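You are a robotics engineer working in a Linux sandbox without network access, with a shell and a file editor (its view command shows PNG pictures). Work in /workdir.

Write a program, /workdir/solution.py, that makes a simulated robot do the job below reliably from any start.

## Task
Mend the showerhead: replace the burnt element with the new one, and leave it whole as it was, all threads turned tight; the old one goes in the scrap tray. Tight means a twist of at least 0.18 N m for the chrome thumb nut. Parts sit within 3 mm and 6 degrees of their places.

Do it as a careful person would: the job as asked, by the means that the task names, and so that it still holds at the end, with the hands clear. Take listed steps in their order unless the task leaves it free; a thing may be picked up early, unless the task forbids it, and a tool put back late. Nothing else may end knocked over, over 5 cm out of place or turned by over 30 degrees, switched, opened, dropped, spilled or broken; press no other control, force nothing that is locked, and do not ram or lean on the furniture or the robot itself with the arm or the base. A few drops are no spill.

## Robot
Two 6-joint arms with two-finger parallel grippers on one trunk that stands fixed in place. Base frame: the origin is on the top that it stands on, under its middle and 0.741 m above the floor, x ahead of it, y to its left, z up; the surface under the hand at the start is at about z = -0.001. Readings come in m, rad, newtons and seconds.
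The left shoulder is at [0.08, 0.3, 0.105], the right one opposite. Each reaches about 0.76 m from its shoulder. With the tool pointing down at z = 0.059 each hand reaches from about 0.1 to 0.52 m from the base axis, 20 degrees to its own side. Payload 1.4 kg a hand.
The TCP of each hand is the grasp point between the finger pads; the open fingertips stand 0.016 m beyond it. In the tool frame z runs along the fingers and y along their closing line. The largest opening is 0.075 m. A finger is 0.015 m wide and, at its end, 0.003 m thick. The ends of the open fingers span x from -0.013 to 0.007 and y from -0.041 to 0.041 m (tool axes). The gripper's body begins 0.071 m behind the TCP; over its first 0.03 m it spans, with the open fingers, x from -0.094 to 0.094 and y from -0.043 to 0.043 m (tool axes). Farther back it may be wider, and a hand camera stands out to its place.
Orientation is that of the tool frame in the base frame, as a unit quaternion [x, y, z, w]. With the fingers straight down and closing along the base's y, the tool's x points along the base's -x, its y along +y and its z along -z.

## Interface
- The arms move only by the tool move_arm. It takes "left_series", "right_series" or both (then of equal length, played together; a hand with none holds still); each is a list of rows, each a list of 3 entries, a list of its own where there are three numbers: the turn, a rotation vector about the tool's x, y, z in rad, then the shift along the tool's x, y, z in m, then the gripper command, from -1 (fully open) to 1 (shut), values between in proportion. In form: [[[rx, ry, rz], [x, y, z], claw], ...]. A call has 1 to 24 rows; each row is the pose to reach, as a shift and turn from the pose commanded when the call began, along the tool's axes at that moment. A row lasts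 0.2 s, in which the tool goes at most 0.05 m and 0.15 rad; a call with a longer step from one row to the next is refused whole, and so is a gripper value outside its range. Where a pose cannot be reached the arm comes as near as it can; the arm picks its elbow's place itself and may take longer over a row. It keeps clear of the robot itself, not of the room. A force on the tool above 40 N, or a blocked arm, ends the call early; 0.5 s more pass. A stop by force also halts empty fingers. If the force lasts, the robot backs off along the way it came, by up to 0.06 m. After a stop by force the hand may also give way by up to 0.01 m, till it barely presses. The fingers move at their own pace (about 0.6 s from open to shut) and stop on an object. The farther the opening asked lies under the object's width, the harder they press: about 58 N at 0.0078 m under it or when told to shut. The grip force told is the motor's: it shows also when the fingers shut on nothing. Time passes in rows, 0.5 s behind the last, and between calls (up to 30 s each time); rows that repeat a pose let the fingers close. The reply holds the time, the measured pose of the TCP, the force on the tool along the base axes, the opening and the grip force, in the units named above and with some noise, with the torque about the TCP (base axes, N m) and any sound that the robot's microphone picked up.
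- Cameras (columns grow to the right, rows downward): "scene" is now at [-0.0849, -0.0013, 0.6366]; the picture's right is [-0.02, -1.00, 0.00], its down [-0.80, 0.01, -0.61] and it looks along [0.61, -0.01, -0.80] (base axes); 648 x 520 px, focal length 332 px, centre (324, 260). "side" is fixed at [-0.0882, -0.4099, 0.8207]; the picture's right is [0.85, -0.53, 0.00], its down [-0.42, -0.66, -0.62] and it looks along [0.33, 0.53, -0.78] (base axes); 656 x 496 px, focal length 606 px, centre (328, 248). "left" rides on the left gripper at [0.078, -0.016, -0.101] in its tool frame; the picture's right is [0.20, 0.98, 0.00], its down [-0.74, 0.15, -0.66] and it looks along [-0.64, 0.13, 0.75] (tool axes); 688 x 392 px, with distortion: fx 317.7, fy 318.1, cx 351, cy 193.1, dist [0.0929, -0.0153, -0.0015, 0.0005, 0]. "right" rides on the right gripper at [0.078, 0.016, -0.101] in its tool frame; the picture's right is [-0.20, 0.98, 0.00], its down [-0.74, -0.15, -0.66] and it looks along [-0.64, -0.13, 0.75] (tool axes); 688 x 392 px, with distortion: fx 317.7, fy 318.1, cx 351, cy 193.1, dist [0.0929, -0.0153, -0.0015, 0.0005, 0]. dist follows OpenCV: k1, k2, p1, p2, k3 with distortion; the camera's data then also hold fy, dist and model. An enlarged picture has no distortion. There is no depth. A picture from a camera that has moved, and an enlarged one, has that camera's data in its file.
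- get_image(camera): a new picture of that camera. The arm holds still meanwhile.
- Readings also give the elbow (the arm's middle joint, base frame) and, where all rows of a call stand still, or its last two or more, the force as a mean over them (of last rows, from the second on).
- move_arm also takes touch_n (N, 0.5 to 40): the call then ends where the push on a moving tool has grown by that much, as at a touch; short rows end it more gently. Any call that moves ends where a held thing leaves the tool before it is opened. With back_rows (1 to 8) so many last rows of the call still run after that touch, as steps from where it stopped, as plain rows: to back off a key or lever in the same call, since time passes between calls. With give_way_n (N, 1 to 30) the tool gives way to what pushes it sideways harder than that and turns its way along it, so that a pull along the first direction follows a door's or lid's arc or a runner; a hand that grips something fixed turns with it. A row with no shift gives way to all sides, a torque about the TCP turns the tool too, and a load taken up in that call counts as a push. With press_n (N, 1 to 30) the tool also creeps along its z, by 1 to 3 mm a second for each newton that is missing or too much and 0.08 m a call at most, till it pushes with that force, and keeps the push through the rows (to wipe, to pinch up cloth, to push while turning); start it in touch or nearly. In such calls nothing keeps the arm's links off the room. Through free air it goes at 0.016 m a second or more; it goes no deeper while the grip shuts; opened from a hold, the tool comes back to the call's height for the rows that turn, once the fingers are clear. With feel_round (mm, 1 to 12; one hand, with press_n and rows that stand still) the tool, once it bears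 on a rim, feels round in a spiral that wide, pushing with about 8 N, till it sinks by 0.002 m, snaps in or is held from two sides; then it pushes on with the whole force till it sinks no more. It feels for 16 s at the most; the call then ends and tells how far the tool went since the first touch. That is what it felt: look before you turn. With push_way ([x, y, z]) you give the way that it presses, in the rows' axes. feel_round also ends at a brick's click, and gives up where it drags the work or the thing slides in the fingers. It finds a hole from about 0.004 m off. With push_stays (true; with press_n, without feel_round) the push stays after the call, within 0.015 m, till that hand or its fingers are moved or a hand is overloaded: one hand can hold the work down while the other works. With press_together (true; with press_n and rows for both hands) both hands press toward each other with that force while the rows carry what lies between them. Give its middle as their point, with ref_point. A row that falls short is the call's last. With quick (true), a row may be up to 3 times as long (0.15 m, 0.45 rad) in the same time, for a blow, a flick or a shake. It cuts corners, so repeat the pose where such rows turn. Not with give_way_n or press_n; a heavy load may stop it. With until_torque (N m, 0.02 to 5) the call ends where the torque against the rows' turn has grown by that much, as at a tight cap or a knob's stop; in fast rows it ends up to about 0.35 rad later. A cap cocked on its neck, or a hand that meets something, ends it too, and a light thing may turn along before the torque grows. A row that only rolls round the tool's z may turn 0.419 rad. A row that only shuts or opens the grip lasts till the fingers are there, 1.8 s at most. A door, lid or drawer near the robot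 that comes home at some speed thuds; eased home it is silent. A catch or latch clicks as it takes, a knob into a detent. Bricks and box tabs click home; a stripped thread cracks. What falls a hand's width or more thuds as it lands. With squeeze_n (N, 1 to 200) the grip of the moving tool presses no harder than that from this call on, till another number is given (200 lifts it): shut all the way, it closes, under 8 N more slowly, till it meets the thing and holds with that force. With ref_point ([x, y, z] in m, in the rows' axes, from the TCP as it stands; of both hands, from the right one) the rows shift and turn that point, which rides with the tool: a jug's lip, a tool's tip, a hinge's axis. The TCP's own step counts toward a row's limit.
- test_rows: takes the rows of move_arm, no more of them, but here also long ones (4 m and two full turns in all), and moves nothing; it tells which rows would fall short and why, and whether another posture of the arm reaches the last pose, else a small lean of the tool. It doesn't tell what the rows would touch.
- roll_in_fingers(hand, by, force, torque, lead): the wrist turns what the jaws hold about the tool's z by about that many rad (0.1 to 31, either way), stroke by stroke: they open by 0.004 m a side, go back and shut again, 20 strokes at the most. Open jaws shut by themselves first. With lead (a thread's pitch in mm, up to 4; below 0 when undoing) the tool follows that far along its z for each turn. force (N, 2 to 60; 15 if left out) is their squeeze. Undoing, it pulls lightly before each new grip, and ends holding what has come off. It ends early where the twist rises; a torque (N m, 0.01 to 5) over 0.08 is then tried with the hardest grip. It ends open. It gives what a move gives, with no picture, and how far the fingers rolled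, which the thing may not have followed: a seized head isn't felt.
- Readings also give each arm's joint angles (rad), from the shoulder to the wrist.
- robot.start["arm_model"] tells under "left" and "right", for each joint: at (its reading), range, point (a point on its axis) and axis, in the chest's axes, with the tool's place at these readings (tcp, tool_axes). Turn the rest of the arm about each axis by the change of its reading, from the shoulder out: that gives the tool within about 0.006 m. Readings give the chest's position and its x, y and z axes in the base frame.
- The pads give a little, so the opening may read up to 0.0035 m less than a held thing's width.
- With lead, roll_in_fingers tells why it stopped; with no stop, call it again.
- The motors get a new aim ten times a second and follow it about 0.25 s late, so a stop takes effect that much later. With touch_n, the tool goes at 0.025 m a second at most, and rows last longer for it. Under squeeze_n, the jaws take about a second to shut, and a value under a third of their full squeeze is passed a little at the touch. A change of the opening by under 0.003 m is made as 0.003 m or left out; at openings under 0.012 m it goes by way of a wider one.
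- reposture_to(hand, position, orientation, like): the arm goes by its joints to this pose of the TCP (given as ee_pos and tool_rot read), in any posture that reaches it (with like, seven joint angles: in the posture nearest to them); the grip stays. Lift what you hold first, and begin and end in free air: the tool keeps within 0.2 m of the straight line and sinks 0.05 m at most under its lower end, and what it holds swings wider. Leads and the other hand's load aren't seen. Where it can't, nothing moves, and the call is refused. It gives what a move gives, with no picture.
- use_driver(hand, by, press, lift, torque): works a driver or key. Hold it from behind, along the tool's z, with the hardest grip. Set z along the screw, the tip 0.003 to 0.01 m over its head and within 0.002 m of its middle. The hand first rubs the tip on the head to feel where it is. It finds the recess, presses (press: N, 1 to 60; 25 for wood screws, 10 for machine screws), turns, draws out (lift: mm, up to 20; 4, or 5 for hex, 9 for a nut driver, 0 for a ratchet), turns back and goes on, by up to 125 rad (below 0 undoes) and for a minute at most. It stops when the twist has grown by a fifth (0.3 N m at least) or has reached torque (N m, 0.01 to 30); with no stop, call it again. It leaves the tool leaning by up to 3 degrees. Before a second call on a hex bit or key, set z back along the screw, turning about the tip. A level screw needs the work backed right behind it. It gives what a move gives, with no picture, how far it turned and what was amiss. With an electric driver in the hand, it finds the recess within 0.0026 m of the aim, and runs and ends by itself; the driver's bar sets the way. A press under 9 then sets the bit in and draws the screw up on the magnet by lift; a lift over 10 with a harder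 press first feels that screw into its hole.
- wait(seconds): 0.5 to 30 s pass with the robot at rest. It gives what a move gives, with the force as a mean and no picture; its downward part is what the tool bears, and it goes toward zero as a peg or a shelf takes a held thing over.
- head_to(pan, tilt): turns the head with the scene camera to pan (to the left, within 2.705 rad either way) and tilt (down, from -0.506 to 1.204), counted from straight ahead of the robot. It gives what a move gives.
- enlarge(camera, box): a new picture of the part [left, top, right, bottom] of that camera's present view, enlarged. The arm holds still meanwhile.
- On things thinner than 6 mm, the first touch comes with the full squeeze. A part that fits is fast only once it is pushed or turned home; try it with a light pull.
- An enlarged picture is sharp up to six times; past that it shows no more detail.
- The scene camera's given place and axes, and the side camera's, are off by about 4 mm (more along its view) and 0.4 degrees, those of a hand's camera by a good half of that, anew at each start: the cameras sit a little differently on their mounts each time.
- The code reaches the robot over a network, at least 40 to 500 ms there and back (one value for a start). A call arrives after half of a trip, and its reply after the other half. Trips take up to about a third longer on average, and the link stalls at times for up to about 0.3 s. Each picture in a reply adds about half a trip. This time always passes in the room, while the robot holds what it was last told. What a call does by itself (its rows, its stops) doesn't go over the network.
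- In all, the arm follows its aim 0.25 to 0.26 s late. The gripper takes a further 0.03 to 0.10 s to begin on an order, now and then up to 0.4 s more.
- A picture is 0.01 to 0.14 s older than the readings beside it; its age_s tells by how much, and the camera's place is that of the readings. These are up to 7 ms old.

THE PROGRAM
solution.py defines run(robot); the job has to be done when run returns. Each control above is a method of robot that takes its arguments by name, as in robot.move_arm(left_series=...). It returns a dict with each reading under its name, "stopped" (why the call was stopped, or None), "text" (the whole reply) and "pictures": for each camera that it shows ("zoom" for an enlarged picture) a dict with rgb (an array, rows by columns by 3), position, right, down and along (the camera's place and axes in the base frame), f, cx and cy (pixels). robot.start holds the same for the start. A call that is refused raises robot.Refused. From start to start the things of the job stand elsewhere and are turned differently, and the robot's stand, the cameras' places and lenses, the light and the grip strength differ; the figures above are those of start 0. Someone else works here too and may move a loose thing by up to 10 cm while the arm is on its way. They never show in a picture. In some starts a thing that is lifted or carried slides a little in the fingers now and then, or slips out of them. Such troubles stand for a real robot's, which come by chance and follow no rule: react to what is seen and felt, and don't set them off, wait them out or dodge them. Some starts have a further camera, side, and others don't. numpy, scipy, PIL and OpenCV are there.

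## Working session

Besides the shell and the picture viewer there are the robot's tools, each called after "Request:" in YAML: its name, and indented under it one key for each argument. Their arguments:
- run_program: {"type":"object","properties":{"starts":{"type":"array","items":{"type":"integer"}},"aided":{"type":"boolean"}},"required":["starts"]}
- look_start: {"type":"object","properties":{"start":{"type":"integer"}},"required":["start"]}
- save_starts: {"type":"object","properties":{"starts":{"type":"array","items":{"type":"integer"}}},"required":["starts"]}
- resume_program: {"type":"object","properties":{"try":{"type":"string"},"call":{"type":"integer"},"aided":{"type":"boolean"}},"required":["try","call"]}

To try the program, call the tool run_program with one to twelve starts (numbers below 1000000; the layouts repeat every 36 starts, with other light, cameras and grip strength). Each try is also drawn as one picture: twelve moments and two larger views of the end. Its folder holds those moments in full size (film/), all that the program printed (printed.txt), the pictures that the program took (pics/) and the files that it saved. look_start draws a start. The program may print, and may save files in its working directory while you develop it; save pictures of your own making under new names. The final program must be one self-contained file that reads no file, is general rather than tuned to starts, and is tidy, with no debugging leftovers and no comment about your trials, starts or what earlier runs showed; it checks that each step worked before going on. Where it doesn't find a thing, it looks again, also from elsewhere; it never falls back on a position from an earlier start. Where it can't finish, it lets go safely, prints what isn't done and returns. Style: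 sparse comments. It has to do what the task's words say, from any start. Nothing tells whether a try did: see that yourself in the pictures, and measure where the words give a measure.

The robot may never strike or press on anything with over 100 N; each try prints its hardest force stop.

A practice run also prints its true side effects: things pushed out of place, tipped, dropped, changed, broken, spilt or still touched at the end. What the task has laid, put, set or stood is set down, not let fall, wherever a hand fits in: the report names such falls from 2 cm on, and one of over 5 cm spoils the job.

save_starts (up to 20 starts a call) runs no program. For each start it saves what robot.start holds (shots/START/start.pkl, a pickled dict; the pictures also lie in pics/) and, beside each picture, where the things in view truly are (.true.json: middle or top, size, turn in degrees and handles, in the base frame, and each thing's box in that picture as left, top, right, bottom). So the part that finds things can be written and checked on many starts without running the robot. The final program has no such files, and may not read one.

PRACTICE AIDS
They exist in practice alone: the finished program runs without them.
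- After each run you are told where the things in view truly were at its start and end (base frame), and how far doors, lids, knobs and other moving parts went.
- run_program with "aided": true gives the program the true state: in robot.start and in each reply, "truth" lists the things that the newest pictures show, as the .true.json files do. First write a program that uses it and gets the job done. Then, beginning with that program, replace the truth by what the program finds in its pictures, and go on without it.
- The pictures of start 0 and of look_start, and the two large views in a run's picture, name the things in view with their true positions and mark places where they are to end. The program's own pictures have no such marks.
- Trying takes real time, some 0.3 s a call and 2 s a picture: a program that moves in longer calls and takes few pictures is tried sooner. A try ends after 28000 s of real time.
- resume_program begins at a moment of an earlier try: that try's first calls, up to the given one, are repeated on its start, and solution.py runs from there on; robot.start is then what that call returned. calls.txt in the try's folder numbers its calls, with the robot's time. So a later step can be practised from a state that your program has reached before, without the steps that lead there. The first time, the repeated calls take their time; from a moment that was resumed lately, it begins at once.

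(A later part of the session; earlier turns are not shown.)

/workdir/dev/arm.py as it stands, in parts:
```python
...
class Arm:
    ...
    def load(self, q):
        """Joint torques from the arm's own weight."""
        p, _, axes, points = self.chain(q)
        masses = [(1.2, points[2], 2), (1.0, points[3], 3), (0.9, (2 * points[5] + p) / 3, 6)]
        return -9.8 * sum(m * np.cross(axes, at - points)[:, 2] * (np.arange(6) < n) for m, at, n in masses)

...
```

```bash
            view = arm.look(foot + part.shape.height / 2 * UP, part.shape.radius + 30 * MM)
            found, score = view.standing(part.shape, foot, 30 * MM, 5 * MM)
            keep('find', view)
            note('find', (found * 1000).round(1), ((found - foot) * 1000).round(1), round(score, 2), tr(part.name))
            if score > 0.35:
                self.lies[part] = found
                return found, R
        raise Trouble(f'the {part.name} was not found')

    def free_spot(self, part):
        """A bare, flat place for the part that leaves room for those still to come off."""
        arm, tilt = self.left, self.stance[self.left][1]
        self.park(arm)
        for plan, trays in self.survey():
            room, points = plan.room([tray for tray in trays if tray])
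            reach, side = apart(points, arm.base), points[..., 1] - self.foot[1]
            room = np.minimum(room, apart(points, self.foot) - 0.085)
            room[(reach < 0.24) | (reach > 0.43) | (side < 0.05)] = 0
            for other, at in self.lies.items():
                if other is not part:
                    room = np.minimum(room, apart(points, at) - max(other.shape.radius, other.opening / 2) - 5 * MM)
            for other in (PLATE, CHAMBER, part):
                if other is part or other in self.stack and NEW not in self.stack:
                    size = max(other.shape.radius, other.opening / 2)
                    merit = np.minimum(room - size, 30 * MM) - 0.04 * abs(reach - 0.3) - 0.02 * side
                    if other is part:
                        break
                    room = np.minimum(room, apart(points, points.reshape(-1, 3)[merit.argmax()]) - size - 5 * MM)
            for _ in range(5):
                best = np.unravel_index(merit.argmax(), merit.shape)
                R = self.approach(arm, part, points[best], tilt) if room[best] > size + 5 * MM else None
                note('spot', points[best], room[best] - size)
                if R is not None:
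                    return points[best], R
                merit[apart(points, points[best]) < 0.04] = -1
        raise Trouble(f'there is no room to lay the {part.name}')

    # Handling parts

    def grasp(self, arm, part, foot, R):
        grip = foot + part.grip * UP
        arm.fingers(part.opening)
        arm.move(grip + (part.shape.height - part.grip + 20 * MM) * UP, R, 15 * MM)
        arm.trim(3 * MM)
        arm.move(grip, R, 6 * MM)
        self.pinch(arm, part)

    def pinch(self, arm, part):
        if np.linalg.norm(arm.pose()[0] - arm.aim()[0]) > 11 * MM:
            raise Trouble(f'the fingers are hindered at the {part.name}')
        arm.trim()
        arm.fingers(0, part.squeeze)
        note('pinch', st(arm), tr(part.name))
        if not arm.grips(part.width):
            raise Trouble(f'the fingers missed the {part.name}')

    def lift(self, arm, part):
        arm.part, arm.burden = part, part.weight
        self.lies.pop(part, None)
        if part in self.stack:
            self.stack.remove(part)
        self.rise(arm)
        if apart(arm.aim()[0], self.foot) < 20 * MM:
            arm.trim(2.5 * MM, tries=4)
        note('lift', st(arm), tr(part.name))
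        if not arm.grips(part.width):
            raise Trouble(f'the {part.name} slipped out')

    def let_go(self, arm, opening):
        """Ease off before opening, so that the hand does not spring."""
        if np.linalg.norm(arm.pose()[0] - arm.aim()[0]) > 2 * MM or abs(arm.burden) > 1:
            arm.goal, arm.burden = arm.joints(), 0.0
            arm.play([arm.goal + arm.drag(arm.goal).mean(0)] * 2)
        arm.part, arm.burden = None, 0.0
        arm.fingers(opening)

    def lay(self, arm, spot, R):
        """Lower the held part till the surface bears it."""
        part = arm.part
        grip = spot + part.grip * UP
        self.travel(arm, grip + 20 * MM * UP, R)
        if not arm.trim(3 * MM, tries=4) and arm.pose()[0][2] > grip[2] + 27 * MM:
            raise Trouble(f'something lies where the {part.name} was to go')
        for height in np.arange(12, -30, -4) * MM:
            before = arm.pose()[0][2]
            held_up = arm.move(grip + height * UP, R, 2 * MM, free=False)
            note('  down', round(height * 1000), round(held_up * 1000, 1), tr(part.name))
            if held_up > 5 * MM and before - arm.pose()[0][2] < 1.5 * MM:
                break
        else:
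            raise Trouble(f'nothing bears the {part.name}')
        self.lies[part] = arm.pose()[0] - part.grip * UP
        self.let_go(arm, part.opening)
        self.rise(arm)
        note('laid', (self.lies[part] * 1000).round(1), tr(part.name))

    def bear(self, force):
        """Pull up or push down with the left hand, while the right one holds the head against a pull."""
        series = {self.left: [], self.right: []}
        start = self.left.burden
        for pull in np.r_[np.linspace(start, force, int(abs(force - start) / 3) + 3)[1:], force, force]:
            self.left.burden, self.right.burden = pull, min(4 - pull, 0)
            for arm, poses in series.items():
                poses.append(arm.chain(arm.goal + arm.drag(arm.goal).mean(0))[:2])
        self.link.move(series)

    def comes_away(self):
        """Try the gripped part with a light pull; a fast one is eased back."""
        arm = self.left
        aim, start = arm.aim()[0], arm.pose()[0][2]
        for lift in (6 * MM, 14 * MM):
            short = -arm.move(np.r_[aim[:2], start + lift], pace=3 * MM, free=False)
            note('  tug', lift, round(short * 1000, 1))
            if short > 2 * MM + 0.25 * lift:
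                arm.move(aim, pace=3 * MM, free=False)
                return False
        return True

    # Steadying the head

    def pipe_poses(self, yaw):
        R = hand_axes(yaw + np.pi, np.pi / 4)
        grip = np.r_[self.foot[:2], self.table + PIPE_HEIGHT + MM] + 81 * MM * level(yaw)
        return (grip + 20 * MM * level(yaw) + 45 * MM * UP, R), (grip, R)

    def choose_stance(self):
        """Choose how the hands stand at the head. Returns the pipe's direction that this needs."""
        def cost(option):
            yaw, tilt, skew = option
            return abs(wrap(yaw - self.yaw)) + 3 * max(wrap(yaw + 1.45), 0) + 0.8 * tilt + skew

        yaws = np.r_[np.arange(-2.6, -1.1, 0.08), np.clip(self.yaw, -2.6, -1.1)]
        for yaw, tilt, skew in sorted(itertools.product(yaws, (0.35, 0.44, 0.52, 0.6), (0, 0.15, 0.3)), key=cost):
            heading = yaw + np.pi / 2 - skew
            R = hand_axes(heading, tilt)
            if (all(self.right.suits(*self.pipe_poses(yaw + off)[1]) for off in (-0.07, 0.07))
                    and self.left.can_visit((self.foot + 0.182 * UP, R), (self.foot + 0.07 * UP, R))
                    and np.ptp(self.sweep(heading, tilt)) > 1.1 and self.right.can_visit(*self.pipe_poses(yaw))):
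                self.stance[self.left] = heading, tilt
                break
        else:
            raise Trouble('the showerhead is out of reach')
        heading = self.right.heading(self.foot)
        tilts = [t for t in (0.3, 0.4, 0.5) if self.right.suits(self.foot + 0.165 * UP, hand_axes(heading, t))]
        self.stance[self.right] = heading, min(tilts, default=0.6)
        note('stance', np.degrees([self.yaw, yaw, skew, *self.stance[self.left], *self.sweep(*self.stance[self.left]), *self.stance[self.right]]).round())
        return yaw

    def sweep(self, heading, tilt):
        """The lowest and highest heading between which the left hand can turn the nut."""
        ends = []
        for offsets in (-np.arange(0.1, 1.55, 0.1), np.arange(0.1, 0.45, 0.1)):
            ends.append(heading)
            for offset in offsets:
                if not all(self.left.suits(self.foot + h * UP, hand_axes(heading + offset, tilt)) for h in (0.11, 0.135)):
                    break
                ends[-1] = heading + offset
        return ends

    def turn_head(self, yaw, tolerance):
        """Turn the closed head on the table by its nut."""
        arm = self.left
        for _ in range(6):
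            before, change = self.yaw, wrap(yaw - self.yaw)
            if abs(change) < tolerance:
                return
            if self.inspect(arm) is None:
                raise Trouble('the thumb nut cannot be made out on the head')
            heading, tilt = self.stance[arm]
            low, high = self.sweep(heading, tilt)
            change = np.clip(change, low - high, high - low)
            start = (low + high - change) / 2
            self.grasp(arm, NUT, self.foot + NUT.seat * self.axis, hand_axes(start, tilt))
            arm.move(arm.aim()[0], hand_axes(start + change, tilt), free=False)
            note('turned', st(arm), tr('nut', 'body'))
            self.let_go(arm, NUT.opening)
            self.park(arm)
            self.locate_head()
            self.turned += wrap(self.yaw - before)
        raise Trouble('the showerhead does not turn')

    def present_pipe(self):
        for arm in self.arms:
            self.park(arm)
        if self.stance:
            self.locate_head()
        self.turn_head(self.choose_stance(), 0.07)

    def steady(self):
        arm = self.right
        if self.steadied:
            return
        self.park(self.left)
        self.park(arm)
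        self.locate_head()
        above, grip = self.pipe_poses(self.yaw)
        arm.fingers(56 * MM)
        self.travel(arm, *above)
        arm.move(*grip, 8 * MM)
        note('pipe', st(arm))
        if np.linalg.norm(arm.pose()[0] - grip[0]) > 11 * MM:
            raise Trouble('the fingers are hindered at the pipe')
        arm.trim(1.5 * MM)
        arm.fingers(0, HARDEST)
        note('pipe', st(arm), tr('body'))
        if not arm.grips(PIPE_WIDTH):
            raise Trouble('the fingers missed the pipe')
        self.steadied = True

    def unsteady(self):
        if self.steadied:
            self.park(self.left)
            self.steadied = False
            self.let_go(self.right, 56 * MM)
            self.right.move(self.right.aim()[0] + 20 * MM * level(self.yaw) + 45 * MM * UP, pace=12 * MM)

    # The nut

    def stroke(self, height, start, end):
        """Grip the nut, which stands this far above its seat, and give the hand's pose for the end of the turn."""
        arm, tilt = self.left, self.stance[self.left][1]
        foot = self.foot + (NUT.seat + height) * self.axis
        grip = foot + NUT.grip * UP
        if arm.width == 0:
            self.let_go(arm, NUT.opening)
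            arm.move(grip, hand_axes(start, tilt))
            self.pinch(arm, NUT)
        else:
            self.grasp(arm, NUT, foot, hand_axes(start, tilt))
        return grip + (end - start) / (2 * np.pi) * PITCH * UP, hand_axes(end, tilt)

    def nut_height(self):
        self.let_go(self.left, NUT.opening)
        height = self.inspect(self.left)
        if height is None:
            raise Trouble('the thumb nut cannot be made out on the head')
        return height

    def unscrew(self):
        low, high = self.sweep(*self.stance[self.left])
        for _ in range(int(30 / (high - low))):
            height = self.nut_height()
            for k in range(3):
                self.left.move(*self.stroke(height + k * (high - low) / (2 * np.pi) * PITCH, low, high), free=False)
                note('  un', st(self.left), tr('nut', 'body'))
            if self.comes_away():
                return
        raise Trouble('the thumb nut does not come off')

    def twist(self):
        """Torque against tightening, from the lag of the left arm's joints and from its motors."""
        arm = self.left
        q = arm.joints()
        wrench = np.linalg.solve(arm.jacobian(q, arm.aim()[1] @ arm.PAD).T, arm.STIFFNESS * (q - arm.goal))
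        note('  tw', round(wrench[5], 2), arm.read('torque')[2], arm.read('grip_width'), (TRUTH['chrome thumb nut']['yaw'] - TRUTH['shower head body']['yaw']) % 360 if TRUTH else '')
        return (wrench[5] + arm.read('torque')[2]) / 2

    def screw_down(self):
        arm = self.left
        low, high = self.sweep(*self.stance[arm])
        strained, most = 0.0, 0.0
        for _ in range(int(30 / (high - low))):
            height = self.nut_height()
            for k in range(3):
                end = self.stroke(max(height, 0), high, low)
                for pose in between(arm.aim(), end, 1, 0.12 if height < 1.3 * MM else np.pi):
                    arm.move(*pose, free=False)
                    twist = self.twist()
                    most = max(most, twist)
                    strained = strained + 0.12 if twist > 0.14 else max(strained - 0.06, 0)
                    if twist > 0.32 or strained > 0.7:
                        if height > 2 * MM:
                            raise Trouble('the thumb nut binds before it is down')
                        self.let_go(arm, NUT.opening)
                        if most < 0.22:
                            raise Trouble('the fingers slip before the thumb nut is tight')
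                        return
                height -= (high - low) / (2 * np.pi) * PITCH
        raise Trouble('the thumb nut does not tighten')

    # The steps

    def find_new_element(self):
        near = next((trays[0][0] for _, trays in self.survey() if trays[0]), self.foot)
        for foot in self.scan(NEW.shape, near, 0.45):
            self.lies[NEW] = foot
            note('new', foot * 1000, tr('new'))
            return
        raise Trouble('the new element was not found')

    def pull_free(self, part):
        """Draw the gripped part out of its push fit, and leave it just above its seat."""
        arm = self.left
        arm.fingers(0, HARDEST)
        start, self.link.heard = arm.pose()[0], ''
        for force in range(4, 38, 2):
            self.bear(force)
            note('  pull', force, st(arm), tr(part.name, 'body'))
            if 'pop' in self.link.heard or arm.pose()[0][2] > start[2] + 20 * MM:
                arm.goal = arm.reach(start + 8 * MM * UP, arm.aim()[1], arm.goal)
                self.bear(0)
                return
        self.bear(0)
        raise Trouble(f'the {part.name} does not come out')

    def grasp_on_stud(self, arm, part):
        self.grasp(arm, part, self.foot + (part.seat + part.grip) * self.axis - part.grip * UP, hand_axes(*self.stance[arm]))

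    def fetch(self, arm, part):
        if arm.part is not part:
            self.grasp(arm, part, *self.find(arm, part))
            self.lift(arm, part)

    def take_off(self, part):
        arm = self.left
        self.steady()
        spot = self.free_spot(part)
        if self.on_stud(arm, part):
            if part is NUT:
                self.unscrew()
            else:
                self.grasp_on_stud(arm, part)
                if not self.comes_away() and not self.comes_away():
                    self.pull_free(part)
            self.lift(arm, part)
        self.fetch(arm, part)
        self.lay(arm, *spot)

    def loosen_element(self):
        self.steady()
        if self.on_stud(self.left, OLD):
            self.grasp_on_stud(self.left, OLD)
            self.pull_free(OLD)
            self.let_go(self.left, OLD.opening)
        self.loose = True

    def scrap_tray(self):
        self.park(self.right)
        for _ in range(2):
            for plan, (_, tray) in self.survey():
                if tray:
                    return tray
        raise Trouble('the scrap tray was not found')

    def scrap_element(self):
        arm = self.right
        if not self.loose:
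            self.loosen_element()
        self.unsteady()
        if self.on_stud(arm, OLD):
            self.grasp_on_stud(arm, OLD)
            start = arm.aim()[0]
            arm.move(start + 25 * MM * UP, pace=6 * MM, free=False)
            foot, _, score = arm.look(self.foot + 0.06 * UP, 0.065).search(head_shape([]), self.foot, UP, 25 * MM, 0.1)
            note('stayed', (foot - self.foot) * 1000, score)
            if score > 0.25 and foot[2] > self.foot[2] + 8 * MM:
                arm.move(start, pace=6 * MM, free=False)
                self.loose = False
                raise Trouble('the burnt element still sits fast')
            self.lift(arm, OLD)
        self.fetch(arm, OLD)
        middle, yaw, size = self.scrap_tray()
        grip, R = self.pipe_poses(self.yaw)[1]
        eye = grip + R @ (arm.eye - arm.PAD) + 10 * MM * level(self.yaw)
        spots = [middle + turn(yaw * UP) @ [x, y, TRAY_FLOOR] for x in np.arange(-4, 5) * 0.01 for y in (-0.015, 0, 0.015)]
        spots.sort(key=lambda spot: apart(spot, middle) - 5 * min(apart(spot, eye), 0.065)
                   - 2 * min(apart(spot, arm.base), 0.22))
        for spot in spots:
            R = self.approach(arm, OLD, spot, self.stance[arm][1])
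            if R is not None:
                break
        else:
            raise Trouble('the scrap tray is out of reach')
        self.lay(arm, spot, R)
        middle, yaw, size = self.scrap_tray()
        foot, score = self.cameras[0].look(spot, 0.08).standing(OLD.shape, spot, 0.04, 5 * MM)
        note('scrap', spot, foot, score, Plan.beyond(foot - middle, size, yaw), tr('burnt', 'scrap'))
        if Plan.beyond((foot if score > 0.38 else self.lies[OLD]) - middle, size, yaw) > -OLD.shape.radius:
            raise Trouble('the burnt element is not in the scrap tray')

    def aligner(self, part):
        """Measure the held part. Returns the hand's pose as a function of where the part's foot is to be."""
        arm = self.left
        p, R = arm.pose()
        upright = R @ hand_axes(0, self.stance[arm][1])[2]
        foot = p - part.grip * upright
        view = arm.look(foot + part.shape.height / 2 * upright, 1.35 * max(part.shape.radius, 22 * MM))
        keep('held', view)
        found, axis, score = max((view.search(part.shape, p - part.grip * axis, axis, 6 * MM, 0.05, np.arange(-4, 5, 2) * MM)
                                  for axis in turn(np.outer([0, -0.15, 0.15], R[:, 1])) @ upright), key=lambda r: r[2])
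        note('held', ((found + part.grip * axis - p) @ R * 1000).round(1), np.degrees(np.cross(upright, axis) @ R).round(1), round(score, 2), tr(part.name))
        if score < 0.25:
            found, axis = foot, upright
        spin = hand_axes(*self.stance[arm]) @ R.T
        spin = turn(np.cross(spin @ axis, self.axis)) @ spin

        def pose(height, shift=0.0, angle=0.0):
            whole = turn(angle * self.axis) @ spin
            return self.foot + height * self.axis + shift + whole @ (p - found), whole @ R

        return pose

    def thread_on(self, part):
        """Bring the held part's hole over the stud and peck round it till the part sinks."""
        arm, entry = self.left, STUD_TIP - part.hole
        heading = self.stance[arm][0]
        ring = [3 * MM * level(heading + angle) for angle in np.radians([0, 180, 60, 240, 120, 300])]
        self.travel(arm, np.r_[self.foot[:2], self.clear_height(arm)], hand_axes(*self.stance[arm]))
        for shift in [0 * UP] * 2 + ring + [1.7 * turn(UP / 2) @ shift for shift in ring]:
            pose = self.aligner(part)
            arm.move(*pose(entry + 9 * MM, shift), 8 * MM)
            arm.move(*pose(entry + 4 * MM, shift), 3 * MM)
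            arm.trim(0.7 * MM, (part.hole - part.grip) * UP)
            held_up = arm.move(*pose(entry - 8 * MM, shift), 2 * MM, free=False)
            note('peck', shift * 1000, st(arm), tr(part.name))
            if part is not NUT and held_up < 6.5 * MM:
                held_up = arm.move(*pose(entry - 14 * MM, shift), 2 * MM, free=False) - 3 * MM
            if held_up < 5.5 * MM:
                return lambda height, angle=0.0: pose(height, shift, angle)
            arm.move(*pose(entry + 9 * MM, shift), 5 * MM, free=False)
        self.lay(arm, *self.free_spot(part))
        raise Trouble(f'the {part.name} does not go onto the stud')

    def start_nut(self):
        arm = self.left
        heading, tilt = self.stance[arm]
        for _ in range(5):
            pose = self.thread_on(NUT)
            angles = np.linspace(0, self.sweep(heading, tilt)[0] - heading, 15)[1:]
            arm.follow(arm.route([pose(STUD_TIP - 8 * MM, angle) for angle in angles]), free=False)
            note('start', st(arm), tr('nut'))
            if not self.comes_away():
                return
        raise Trouble('the thumb nut does not take the thread')

    def press_home(self):
        arm = self.left
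        arm.goal = arm.joints()
        arm.fingers(0, HARDEST)
        for force in range(8, 38, 3):
            if 'snap' in self.link.heard:
                break
            self.bear(-force)
            note('  press', force, st(arm), tr('new'))
        self.bear(0)
        if 'snap' not in self.link.heard and self.comes_away():
            arm.move(arm.aim()[0] - 12 * MM * UP, free=False)
            raise Trouble('the new element does not snap home')

    def put_on(self, part):
        arm = self.left
        self.steady()
        self.link.heard = ''
        if not self.on_stud(arm, part):
            if not arm.part and self.inspect(arm) is None:
                raise Trouble('the showerhead cannot be made out')
            self.fetch(arm, part)
            if part is NUT:
                self.start_nut()
            else:
                pose = self.thread_on(part)
                arm.move(*pose(part.seat + 10 * MM), 5 * MM, free=False)
                held_up = arm.move(*pose(part.seat - 5 * MM), 3 * MM, free=False)
                note('seat', st(arm), tr(part.name))
            arm.part = None
            self.stack.append(part)
        elif part is NEW:
            self.grasp_on_stud(arm, part)
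        if part is NEW:
            self.press_home()
        if part is NUT:
            self.screw_down()
        self.let_go(arm, part.opening)
        height = self.inspect(arm)
        if height is None or height > 2 * MM:
            raise Trouble(f'the {part.name} does not sit in its place')

    def leave(self):
        self.unsteady()
        for arm in self.arms:
            self.park(arm)
        self.locate_head()
        self.turn_head(self.yaw - self.turned, 0.15)

    def recover(self):
        """Take stock after a mishap and free the hands that hold nothing."""
        if self.right.burden < 0:
            self.right.burden = 0.0
            self.right.play([self.right.goal + self.right.drag(self.right.goal).mean(0)] * 2)
        self.steadied = self.steadied and self.right.grips(PIPE_WIDTH)
        for arm in self.arms:
            part = arm.part
            if part and arm.grips(part.width) or arm is self.right and self.steadied:
                continue
            if part and apart(arm.pose()[0], self.foot) < 12 * MM:
                self.stack.append(part)
            elif part:
                self.lies[part] = np.r_[arm.pose()[0][:2], self.table + TRAY_FLOOR / 2]
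            self.let_go(arm, min(max(arm.width, arm.read('grip_width') + 20 * MM), arm.OPEN))
            self.rise(arm)

    def persist(self, step, *arguments):
        for tries_left in range(4, -1, -1):
            try:
                return step(*arguments)
            except self.troubles as trouble:
                note('TROUBLE', NCALL[0], step.__name__, repr(trouble), tr(''))
                if not tries_left:
                    raise
                self.recover()

    def steps(self):
        return [('finding the showerhead', self.get_ready),
                ('finding the new element', self.find_new_element),
                ('turning the pipe to hand', self.present_pipe),
                *[(f'taking off the {part.name}', self.take_off, part) for part in (NUT, PLATE, CHAMBER)],
                ('scrapping the burnt element', self.scrap_element),
                *[(f'fitting the {part.name}', self.put_on, part) for part in (NEW, CHAMBER, PLATE, NUT)],
                ('leaving the showerhead as it stood', self.leave)]
EOF
sed -i 's/        self.steadied = False\n        self.turned/X/' dev/job.py
python - <<'EOF'
s=open('/workdir/dev/job.py').read()
s=s.replace("        self.steadied = False\n        self.turned","        self.steadied = self.loose = False\n        self.turned")
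open('/workdir/dev/job.py','w').write(s)
EOF
cat > dev/hooks.py <<'EOF'

import pickle, time, traceback
np.set_printoptions(precision=3, suppress=True, linewidth=200)
def note(*a):
    with open('dbg.txt','a') as f: print(*a, file=f)
TRUTH={}; NCALL=[0]; VIEWS=[]
_call=Link.call
def call(self,name,**k):
    NCALL[0]+=1; r=_call(self,name,**k)
    for t in r.get('truth',[]):
        o=TRUTH.get(t['name'])
        if o and 'centre' in t and 'centre' in o and np.linalg.norm(np.subtract(t['centre'],o['centre']))>.02 and min(np.linalg.norm(np.subtract(t['centre'],self.state[s+'_ee_pos'])) for s in('left','right'))>.06: note('MOVED',NCALL[0],t['name'],o['centre'],t['centre'],t.get('tilt'))
        if 'centre' in t: TRUTH[t['name']]=t
    if r['stopped']: note('STOP',NCALL[0],r['stopped'],r.get('left_ee_pos'),r.get('right_ee_pos'))
    if r.get('heard'): note('HEARD',NCALL[0],r['heard'])
    return r
Link.call=call
def st(a): return f"#{NCALL[0]} miss={((a.pose()[0]-a.aim()[0])*1000).round(1)} F={a.read('force')} Tz={a.read('torque')[2]} w={a.read('grip_width')*1000:.1f}"
def tr(*keys): return ' | '.join(f"{n.split()[0 if 'element' in n else -1]}:{(np.array(t['centre'])*1000).round().astype(int)} y{t['yaw']:.0f} t{t.get('tilt')}" for k in keys for n,t in TRUTH.items() if k in n)
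def keep(tag,v):
    VIEWS.append((f'{tag} {NCALL[0]}',dict(rgb=v.rgb,position=v.eye,right=v.axes[0],down=v.axes[1],along=v.axes[2],f=v.f,cx=v.centre[0]+.5,cy=v.centre[1]+.5),dict(TRUTH))); return v
PARTS={p.name:p for p in (OLD,NEW,CHAMBER,PLATE,NUT)}
def run(robot):
    class P(pickle.Pickler):
        def persistent_id(s,o):
            if o is robot: return 'robot'
            if o is robot.Refused: return 'refused'
            if isinstance(o,Part): return o.name
            if isinstance(o,type) and o in (Job,Arm,Link,Camera,Trouble): return o.__name__
    class U(pickle.Unpickler):
        def persistent_load(s,k): return {'robot':robot,'refused':robot.Refused,**PARTS}.get(k) or globals()[k]
    first=0
    if RESUME:
        job,first,NCALL[0],t=U(open(RESUME,'rb')).load(); TRUTH.update(t); job.link.state.update(robot.start)
    else: job=Job(robot)
    try:
        for i,(name,*step) in list(enumerate(job.steps()))[first:]:
            P(open(f'c{i}.pkl','wb')).dump((job,i,NCALL[0],TRUTH)); note('==',i,name,NCALL[0],job.link.state['time'])
            job.persist(*step)
        note('== DONE',NCALL[0],tr(''))
    except Exception: note('== FAIL',traceback.format_exc())
    pickle.dump(VIEWS,open('views.pkl','wb'))
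EOF
cat > mk.sh <<'EOF'
cd /workdir; cat dev/vis.py dev/shapes.py dev/scene.py dev/arm.py dev/job.py dev/hooks.py > solution.py; echo "RESUME='${1:+/workdir/runs/$1.pkl}'" >> solution.py; python -c "import solution"
EOF
cat > lg.sh <<'EOF'
cat runs/$1*/dbg.txt | sed 's/  */ /g; s/\[ /[/g; s/ \]/]/g; s/\(\.[0-9][0-9][0-9]\)[0-9]*/\1/g'
EOF
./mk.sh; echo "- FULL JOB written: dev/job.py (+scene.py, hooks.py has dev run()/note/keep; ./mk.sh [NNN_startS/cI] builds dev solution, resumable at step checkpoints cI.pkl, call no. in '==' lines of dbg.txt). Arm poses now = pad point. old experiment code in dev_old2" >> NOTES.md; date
```

```text
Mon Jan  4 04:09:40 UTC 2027
```

Request:
run_program:
  starts: [6,1,8]
  aided: true

```text
start 6: the program ran to its end; ended at 1688 s after 1242 calls; force stops 0; side effects: sh body is still touched; picture: runs/027_start6/film.png
truly, at the start (base frame, m): shower head body middle [0.273, -0.012, 0.052], turned -106.0 degrees; pale blue spray plate middle [0.281, 0.015, 0.07], turned -106.0 degrees; new element middle [0.281, 0.213, 0.019], turned 70.0 degrees; chrome thumb nut middle [0.281, 0.015, 0.106], turned -106.0 degrees; scrap tray inside top [0.312, -0.269, 0.001], turned -58.0 degrees; scrap tray middle [0.312, -0.269, 0.003], turned -58.0 degrees; shower parts tray middle [0.302, 0.242, 0.003], turned -107.0 degrees; shower head leaflet middle [0.582, 0.006, 0.129], turned -86.0 degrees
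truly, at the end (base frame, m): shower head body middle [0.274, -0.011, 0.052], turned -109.0 degrees; pale blue spray plate middle [0.284, 0.016, 0.07], turned -108.0 degrees; new element middle [0.283, 0.016, 0.055], turned 75.0 degrees; chrome thumb nut middle [0.283, 0.016, 0.111], turned -112.0 degrees; scrap tray inside top [0.312, -0.269, 0.001], turned -58.0 degrees; scrap tray middle [0.312, -0.269, 0.003], turned -58.0 degrees; shower parts tray middle [0.302, 0.242, 0.003], turned -107.0 degrees; shower head leaflet middle [0.582, 0.006, 0.129], turned -86.0 degrees

start 1: the program ran to its end; ended at 993 s after 646 calls; force stops 0; side effects: sh body is still touched; picture: runs/027_start1/film.png
truly, at the start (base frame, m): shower head body middle [0.197, -0.061, 0.052], turned -123.0 degrees; pale blue spray plate middle [0.213, -0.037, 0.07], turned -123.0 degrees; new element middle [0.291, 0.117, 0.019], turned -90.0 degrees; chrome thumb nut middle [0.213, -0.037, 0.106], turned -123.0 degrees; scrap tray inside top [0.246, -0.276, 0.001], turned -108.0 degrees; scrap tray middle [0.246, -0.276, 0.003], turned -108.0 degrees; shower parts tray middle [0.272, 0.187, 0.003], turned -94.0 degrees; shower head leaflet middle [0.557, 0.03, 0.129], turned -82.0 degrees
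truly, at the end (base frame, m): shower head body middle [0.179, 0.001, 0.052], turned -132.0 degrees; grey heating chamber middle [0.097, 0.058, 0.018], turned -171.0 degrees; pale blue spray plate middle [0.328, 0.204, 0.028], turned -109.0 degrees; new element middle [0.198, 0.022, 0.055], turned -102.0 degrees; chrome thumb nut middle [0.316, 0.458, 0.006], turned 90.0 degrees; burnt element middle [0.274, -0.27, 0.019], turned -152.0 degrees; scrap tray inside top [0.246, -0.276, 0.001], turned -108.0 degrees; scrap tray middle [0.246, -0.276, 0.003], turned -108.0 degrees; shower parts tray middle [0.273, 0.187, 0.003], turned -94.0 degrees; shower head leaflet middle [0.557, 0.03, 0.129], turned -82.0 degrees

start 8: the program ran to its end; ended at 1780 s after 986 calls; force stops 0; side effects: none; picture: runs/027_start8/film.png
truly, at the start (base frame, m): shower head body middle [0.309, -0.024, 0.047], turned -39.0 degrees; pale blue spray plate middle [0.287, -0.006, 0.064], turned -39.0 degrees; new element middle [0.262, 0.218, 0.013], turned -125.0 degrees; chrome thumb nut middle [0.287, -0.006, 0.1], turned -39.0 degrees; scrap tray inside top [0.314, -0.246, -0.005], turned -107.0 degrees; scrap tray middle [0.314, -0.246, -0.002], turned -107.0 degrees; shower parts tray middle [0.271, 0.276, -0.002], turned -87.0 degrees; shower head leaflet middle [0.576, 0.118, 0.124], turned -81.0 degrees
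truly, at the end (base frame, m): shower head body middle [0.323, -0.022, 0.047], turned -42.0 degrees; pale blue spray plate middle [0.302, -0.004, 0.064], turned -40.0 degrees; new element middle [0.302, -0.004, 0.049], turned -61.0 degrees; chrome thumb nut middle [0.302, -0.004, 0.1], turned 57.0 degrees; burnt element middle [0.344, -0.272, 0.013], turned -137.0 degrees; scrap tray inside top [0.314, -0.246, -0.005], turned -107.0 degrees; shower parts tray middle [0.271, 0.277, -0.002], turned -87.0 degrees; scrap tray middle [0.314, -0.246, -0.002], turned -107.0 degrees
```

```bash
cd /workdir; for s in 6 1 8; do echo "## $s"; ./lg.sh 027_start$s | grep -E '^(==|TROUBLE|STOP|MOVED|HEARD|stance|cal|.*Error)' | cut -c1-150; done
```

```text
## 6
== 0 finding the showerhead 0 0.0
cal [-4.6 -6.6 -1.4 -15. 30. 14.2 0.6 7. 30.8 -8.6 -10.4 -75.1 -6.1 -29.9 0.6 1.9 7.7 -1.7 -3.] 1.339
== 1 finding the new element 67 80.8
== 2 turning the pipe to hand 69 80.8
stance [-105. -105. 0. -15. 20. -101. 7. 54. 17.]
== 3 taking off the thumb nut 71 80.8
== 4 taking off the spray plate 334 622.0
== 5 taking off the heating chamber 366 684.9
== 6 scrapping the burnt element 405 756.6
HEARD 420 pop
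MOVED 471 burnt element [0.175, -0.531, 0.163] [0.306, -0.27, 0.019] 0
== 7 fitting the new element 472 871.7
HEARD 522 snap
== 8 fitting the heating chamber 529 973.2
== 9 fitting the spray plate 564 1031.0
== 10 fitting the thumb nut 600 1095.3
TROUBLE 633 put_on Trouble('the thumb nut cannot be made out on the head') body:[273 -10 52] y-109 t0 | plate:[283 17 70] y-110 t0 | new:[283 16 55] y
TROUBLE 787 put_on Trouble('the thumb nut was not found') body:[274 -11 52] y-109 t0 | plate:[283 17 70] y-109 t0 | new:[283 16 55] y75 t0 | nut:[283 
TROUBLE 939 put_on Trouble('the thumb nut was not found') body:[274 -11 52] y-109 t0 | plate:[284 16 70] y-110 t0 | new:[283 16 55] y75 t0 | nut:[283 
TROUBLE 1091 put_on Trouble('the thumb nut was not found') body:[274 -11 52] y-109 t0 | plate:[284 16 70] y-107 t0 | new:[283 16 55] y75 t0 | nut:[283
TROUBLE 1242 put_on Trouble('the thumb nut was not found') body:[274 -11 52] y-109 t0 | plate:[284 16 70] y-108 t0 | new:[283 16 55] y75 t0 | nut:[283
== FAIL Traceback (most recent call last):
## 1
== 0 finding the showerhead 0 0.0
cal [0.2 6.4 -3. -5.1 -29.7 -10.1 0.3 3.9 29.7 -9.1 0.1 -15.8 51.5 13.5 0.9 -0.6 2.3 3.5 0.3] 1.744
== 1 finding the new element 61 65.5
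== 2 turning the pipe to hand 63 65.5
stance [-123. -140. 0. -50. 20. -136. -38. 59. 17.]
== 3 taking off the thumb nut 91 102.5
== 4 taking off the spray plate 371 601.4
== 5 taking off the heating chamber 402 653.8
== 6 scrapping the burnt element 434 707.7
HEARD 454 pop
MOVED 463 shower head body [0.205, -0.011, 0.071] [0.202, 0.011, 0.108] 23
MOVED 463 burnt element [0.225, 0.008, 0.065] [0.221, 0.031, 0.102] 23
MOVED 464 shower head body [0.202, 0.011, 0.108] [0.179, -0.001, 0.052] 0
MOVED 464 burnt element [0.221, 0.031, 0.102] [0.198, 0.02, 0.056] 0
== 7 fitting the new element 521 843.5
HEARD 568 snap
== 8 fitting the heating chamber 574 930.8
TROUBLE 578 put_on Trouble('the left arm has no room to move') body:[179 1 52] y-132 t0 | plate:[328 204 28] y-109 t0 | new:[198 22 55] y-102 t0 | nut
TROUBLE 595 put_on Trouble('the left arm has no room to move') body:[179 1 52] y-132 t0 | plate:[328 204 28] y-109 t0 | new:[198 22 55] y-102 t0 | nut
TROUBLE 612 put_on Trouble('the left arm has no room to move') body:[179 1 52] y-132 t0 | plate:[328 204 28] y-109 t0 | new:[198 22 55] y-102 t0 | nut
TROUBLE 629 put_on Trouble('the left arm has no room to move') body:[179 1 52] y-132 t0 | plate:[328 204 28] y-109 t0 | new:[198 22 55] y-102 t0 | nut
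TROUBLE 646 put_on Trouble('the left arm has no room to move') body:[179 1 52] y-132 t0 | plate:[328 204 28] y-109 t0 | new:[198 22 55] y-102 t0 | nut
== FAIL Traceback (most recent call last):
## 8
== 0 finding the showerhead 0 0.0
cal [20.7 10.1 9.6 28.7 23.5 -66.3 -0.7 -0.1 17.7 -4. 10.2 30.9 22.8 -57.5 0.7 2.7 -12.7 9.7 -1.] 1.715
== 1 finding the new element 69 87.2
== 2 turning the pipe to hand 71 87.2
stance [-38. -85. 0. 5. 20. -81. 28. 54. 17.]
== 3 taking off the thumb nut 95 130.1
== 4 taking off the spray plate 332 625.8
== 5 taking off the heating chamber 367 693.8
== 6 scrapping the burnt element 410 776.9
HEARD 426 pop
MOVED 478 burnt element [0.211, -0.531, 0.163] [0.344, -0.272, 0.013] 0
== 7 fitting the new element 479 898.6
HEARD 532 snap
== 8 fitting the heating chamber 538 1010.2
== 9 fitting the spray plate 572 1070.5
== 10 fitting the thumb nut 610 1140.1
== 11 leaving the showerhead as it stood 953 1720.8
MOVED 977 shower head body [0.296, -0.032, 0.047] [0.323, -0.022, 0.047] 0
== DONE 986 body:[323 -22 47] y-42 t0 | plate:[302 -4 64] y-40 t0 | new:[302 -4 49] y-61 t0 | nut:[302 -4 100] y57 t0 | tray:[314 -246 -2] y-107 t0 | 
```

```bash
cd /workdir; ./lg.sh 027_start1 | sed -n '/== 6/,/== 8/p' | grep -v down | cut -c1-150; sed -n '455,465p' runs/027_start1/calls.txt | cut -c1-260
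```

```text
== 6 scrapping the burnt element 434 707.7
inspect [210.8 -33.1 -1.3] [0.1 -0.3] 0.77 burnt element 0.1 0.5 burnt:[211 -31 55] y-139 t0
pinch #442 miss=[0.1 -0.4 0.3] F=[-0.8 0.2 0.7] Tz=0.01 w=26.0 burnt:[211 -31 55] y-139 t0
 pull 4 #444 miss=[0.4 -0.5 0.7] F=[0.6 0. -2.1] Tz=0.04 w=25.7 burnt:[211 -31 55] y-139 t0 | body:[190 -49 52] y-139 t0
 pull 6 #445 miss=[0.6 -0.6 0.8] F=[-1.2 1.6 -3.1] Tz=0.04 w=25.7 burnt:[211 -31 55] y-139 t0 | body:[190 -49 52] y-139 t0
 pull 8 #446 miss=[0.5 -0.7 0.9] F=[-2.2 2. -4.9] Tz=0.03 w=25.7 burnt:[211 -31 55] y-139 t0 | body:[190 -49 52] y-139 t0
 pull 10 #447 miss=[0.6 -0.7 1.1] F=[0.3 0.8 -4.8] Tz=-0.02 w=25.7 burnt:[211 -31 55] y-139 t0 | body:[190 -49 52] y-139 t0
 pull 12 #448 miss=[0.9 -0.7 1.2] F=[-1. -0.4 -3.8] Tz=0.03 w=25.7 burnt:[211 -31 55] y-139 t0 | body:[190 -49 52] y-139 t0
 pull 14 #449 miss=[0.9 -0.6 1.3] F=[-0.5 1.2 -6.1] Tz=0.0 w=25.7 burnt:[211 -31 55] y-139 t0 | body:[190 -49 52] y-139 t0
 pull 16 #450 miss=[0.9 -0.8 1.4] F=[-0.6 0.7 -7.8] Tz=0.04 w=25.7 burnt:[211 -31 55] y-139 t0 | body:[190 -49 52] y-139 t0
 pull 18 #451 miss=[0.9 -1. 1.6] F=[-1. 1. -7.9] Tz=0.02 w=25.7 burnt:[211 -31 55] y-139 t0 | body:[190 -49 52] y-139 t0
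 pull 20 #452 miss=[2.3 -1.7 2.7] F=[-0.7 2.2 -8.6] Tz=-0.04 w=25.7 burnt:[212 -32 56] y-139 t0 | body:[191 -50 53] y-139 t0
 pull 22 #453 miss=[2.6 -1.7 2.9] F=[0.9 -0.8 -7.5] Tz=0.02 w=25.7 burnt:[212 -32 56] y-140 t0 | body:[191 -50 53] y-140 t1
HEARD 454 pop
 pull 24 #454 miss=[4.7 -7.2 20.5] F=[0. 0.7 -1.6] Tz=0.02 w=25.7 burnt:[214 -38 74] y-140 t2 | body:[192 -55 53] y-140 t2
MOVED 463 shower head body [0.205, -0.011, 0.071] [0.202, 0.011, 0.108] 23
MOVED 463 burnt element [0.225, 0.008, 0.065] [0.221, 0.031, 0.102] 23
MOVED 464 shower head body [0.202, 0.011, 0.108] [0.179, -0.001, 0.052] 0
MOVED 464 burnt element [0.221, 0.031, 0.102] [0.198, 0.02, 0.056] 0
inspect failed 0.083
head [198.008 17.704 -1.097] 0.8 -130.8 0.83 body:[179 -1 52] y-131 t0
inspect [196.2 18.8 0.1] [0.2 -0.3] 0.72 burnt element 2.0 0.49 burnt:[198 20 56] y-97 t0
pinch #491 miss=[0.2 -0. 0.2] F=[0.1 0. -0.4] Tz=0.03 w=24.5 burnt:[196 21 56] y-100 t1
stayed [0.823 0.187 -0.094] 0.628
lift #495 miss=[0.5 -2.4 -0.8] F=[-0.1 -0.7 -1.5] Tz=0.0 w=24.5 burnt:[196 20 138] y-100 t1
laid [275.2 -271.4 -1.5] burnt:[274 -270 19] y-152 t0
scrap [0.276 -0.272 0.002] [0.276 -0.273 0.001] 0.650 -0.051 burnt:[274 -270 19] y-152 t0 | tray:[246 -276 3] y-108 t0
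== 7 fitting the new element 521 843.5
head [197.766 19.54 -1.214] 0.9 -130.7 0.83 body:[179 1 52] y-131 t0
pipe #530 miss=[-1.5 0.4 0.5] F=[-1.3 0.3 -1.1] Tz=0.0 w=56.5
pipe #532 miss=[-0.4 0.5 0.6] F=[-1.7 0.5 0.7] Tz=0.06 w=25.5 body:[179 1 52] y-131 t0
inspect [199.2 20.1 -1.6] [0. -0.2] 0.85
find [291.8 114.7 1.1] [1.2 0.2 -3.9] 0.68 new:[291 117 19] y-90 t0
pinch #548 miss=[0.3 0.2 -0.1] F=[1. -0.3 0.1] Tz=0.02 w=25.5 new:[292 118 19] y-90 t1
lift #550 miss=[1.7 -0. -0.2] F=[1. -0.3 -0.5] Tz=0.01 w=25.5 new:[292 117 141] y-90 t1
held [0.1 0.1 0.9] [0. 0.8 -0.] 0.74 new:[197 21 138] y-101 t1
peck [0. 0. 0.] #557 miss=[0.5 -0.4 -1.2] F=[-0.8 1.2 -1.1] Tz=0.02 w=25.5 new:[198 21 117] y-101 t0
seat #561 miss=[-0.7 -0.2 6.3] F=[0. -0.3 4.2] Tz=0.0 w=25.5 new:[198 22 56] y-102 t2
 press 8 #563 miss=[-0.4 0.4 -0.5] F=[-1.2 0.3 4.1] Tz=0.01 w=25.5 new:[198 22 56] y-102 t2
 press 11 #564 miss=[-0.6 0.6 -0.9] F=[0.1 -0.3 6.5] Tz=0.03 w=25.5 new:[198 22 56] y-102 t2
 press 14 #565 miss=[-0.9 0.8 -1.] F=[-0.5 -0.9 10.1] Tz=0.03 w=25.5 new:[198 22 56] y-102 t2
 press 17 #566 miss=[-1.2 1.3 -1.8] F=[0.2 0.1 12.9] Tz=0.03 w=25.5 new:[198 22 56] y-102 t2
 press 20 #567 miss=[-1.6 1.7 -2.1] F=[0.5 -0.8 16.] Tz=0.02 w=25.5 new:[198 22 56] y-102 t2
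HEARD 568 snap
 press 23 #568 miss=[-2.1 2.6 -3.3] F=[0. -1.7 18.3] Tz=0.0 w=25.5 new:[198 22 55] y-102 t1
inspect [199.4 20.5 -1.5] [0.1 -0.4] 0.79 new element 0.1 0.61 new:[198 22 55] y-102 t0
== 8 fitting the heating chamber 574 930.8
455 735.1 s move_arm
456 736.1 s move_arm
457 737.5 s move_arm
458 737.6 s test_rows
459 739.9 s move_arm
460 740.0 s test_rows
461 745.4 s move_arm
462 746.3 s reposture_to
463 747.5 s move_arm
464 748.9 s move_arm
465 749.0 s test_rows
```

```bash
cd /workdir && sed -n '443,454p' runs/027_start1/calls.txt | cut -d' ' -f2 | tr '\n' ' '; echo; for s in 6 1 8; do ./lg.sh 027_start$s | grep '^inspect' | sed 's/inspect \[[^]]*\] \[[^]]*\]//; s/ [a-z]*:\[[-0-9]* [-0-9]* \([0-9]*\)\].*/ z\1/; s/thumb nut/N/; s/ element//; s/heating //; s/spray //' | tr '\n' ';'; echo; done; ./lg.sh 027_start6 | sed -n '/== 10/,/TROUBLE/p' | cut -c1-140; python - <<'EOF'
import pickle
V=pickle.load(open('/workdir/runs/027_start6/views.pkl','rb')); print([(i,v[0]) for i,v in enumerate(V)][-8:])
EOF
```

```text
721.8 723.4 724.4 725.2 726.1 726.9 727.7 728.5 729.5 730.4 731.2 732.1 
 0.74 N 0.0 0.57 z106; 0.73 N 0.0 0.56 z106; 0.64 N 1.0 0.56 z106; 0.66 N 2.0 0.63 z107; 0.64 N 2.9 0.58 z108; 0.62 N 3.9 0.55 z109; 0.63 N 4.9 0.58 z110; 0.62 N 5.1 0.51 z111; 0.75 plate -0.0 0.72 z70; 0.74 chamber -0.0 0.53 z58; 0.78 burnt 0.0 0.51 z55; 0.75 burnt 1.9 0.61 z56; 0.87; 0.78 new 0.0 0.55 z55; 0.78 new 0.0 0.54 z55; 0.73 chamber -0.0 0.49 z58; 0.72 chamber -0.0 0.47 z58; 0.66 plate -0.0 0.72 z70; 0.69 plate -0.0 0.72 z70; 0.57 N 6.0 0.28 z111; 0.58 N 6.0 0.26 z111; 0.6 plate 0.0 0.64 z70; 0.6 plate -0.0 0.64 z70; 0.6 plate 0.0 0.65 z70; 0.62 plate -0.0 0.63 z70; 0.62 plate -0.0 0.65 z70;
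 0.74 N 0.0 0.56 z106; 0.69 N 0.0 0.57 z106; 0.68 N 0.0 0.55 z106; 0.61 N 0.9 0.57 z106; 0.62 N 1.9 0.58 z108; 0.6 N 2.1 0.55 z108; 0.59 N 3.1 0.55 z109; 0.6 N 4.0 0.56 z110; 0.6 N 5.0 0.59 z110; 0.59 N 6.0 0.59 z111; 0.71 plate -0.0 0.7 z70; 0.77 chamber -0.0 0.65 z58; 0.77 burnt 0.1 0.5 z55;inspect failed 0.083; 0.72 burnt 2.0 0.49 z56; 0.85; 0.79 new 0.1 0.61 z55; 0.78 new 0.1 0.59 z55; 0.78 new 0.1 0.6 z55; 0.79 new 0.1 0.61 z55; 0.78 new 0.1 0.6 z55; 0.79 new 0.1 0.6 z55;
 0.74 N 0.0 0.54 z100; 0.71 N 0.0 0.56 z100; 0.71 N 0.0 0.56 z100; 0.64 N 1.0 0.57 z101; 0.65 N 2.0 0.61 z102; 0.63 N 2.9 0.61 z103; 0.62 N 3.9 0.56 z104; 0.63 N 4.9 0.56 z104; 0.62 N 5.9 0.52 z105; 0.77 plate -0.0 0.77 z64; 0.81 chamber 0.0 0.75 z52; 0.75 burnt 0.1 0.54 z49; 0.7 burnt 1.9 0.47 z51; 0.84; 0.75 new 0.1 0.55 z49; 0.76 new 0.1 0.56 z49; 0.73 chamber 0.0 0.67 z52; 0.74 chamber 0.0 0.67 z52; 0.7 plate -0.0 0.71 z64; 0.7 plate -0.0 0.72 z64; 0.59 N 5.1 0.51 z106; 0.6 N 4.1 0.47 z105; 0.61 N 3.9 0.56 z104; 0.55 N 3.0 0.32 z103; 0.65 N 2.1 0.56 z102; 0.65 N 1.1 0.57 z101; 0.61 N 1.0 0.46 z100; 0.65 N 0.9 0.42 z100; 0.65 N 0.1 0.42 z100;
== 10 fitting the thumb nut 600 1095.3
inspect [291.5 19.7 -1.5] [-0.4 -0.1] 0.69 spray plate -0.0 0.72 plate:[283 17 70] y-110 t0
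find [369.4 195.3 2.] [-0.6 -1.3 0.6] 0.55 nut:[365 191 10] y-27 t0
pinch #615 miss=[0.5 -0.6 0.7] F=[0.8 1.7 0.] Tz=-0.05 w=24.6 nut:[365 191 10] y-28 t1
lift #617 miss=[0.5 -0.6 -1.7] F=[0. 1.2 -1.] Tz=-0.03 w=24.6 nut:[365 190 131] y-28 t1
held [0.7 -0.2 0.9] [0.2 0.3 -0.1] 0.5 nut:[284 16 133] y-25 t0
peck [0. 0. 0.] #623 miss=[-0.7 -0.3 3.5] F=[-0.3 0.2 3.6] Tz=0.02 w=24.5 nut:[283 16 112] y-25 t0
start #625 miss=[0.1 -0.5 2.9] F=[1.2 0.4 0.6] Tz=0.03 w=24.5 nut:[283 16 111] y-111 t0
 tug 0.006 5.3
inspect [290.8 20.5 -1.7] [-0.2 -0.1] 0.57 thumb nut 6.0 0.28 nut:[283 16 111] y-112 t0
TROUBLE 633 put_on Trouble('the thumb nut cannot be made out on the head') body:[273 -10 52] y-109 t0 | plate:[283 17 70] y-110 t0 | new:[28
[(26, 'held 620'), (27, 'inspect 633'), (28, 'inspect 636'), (29, 'inspect 638'), (30, 'inspect 640'), (31, 'inspect 792'), (32, 'inspect 944'), (33, 'inspect 1095')]
```

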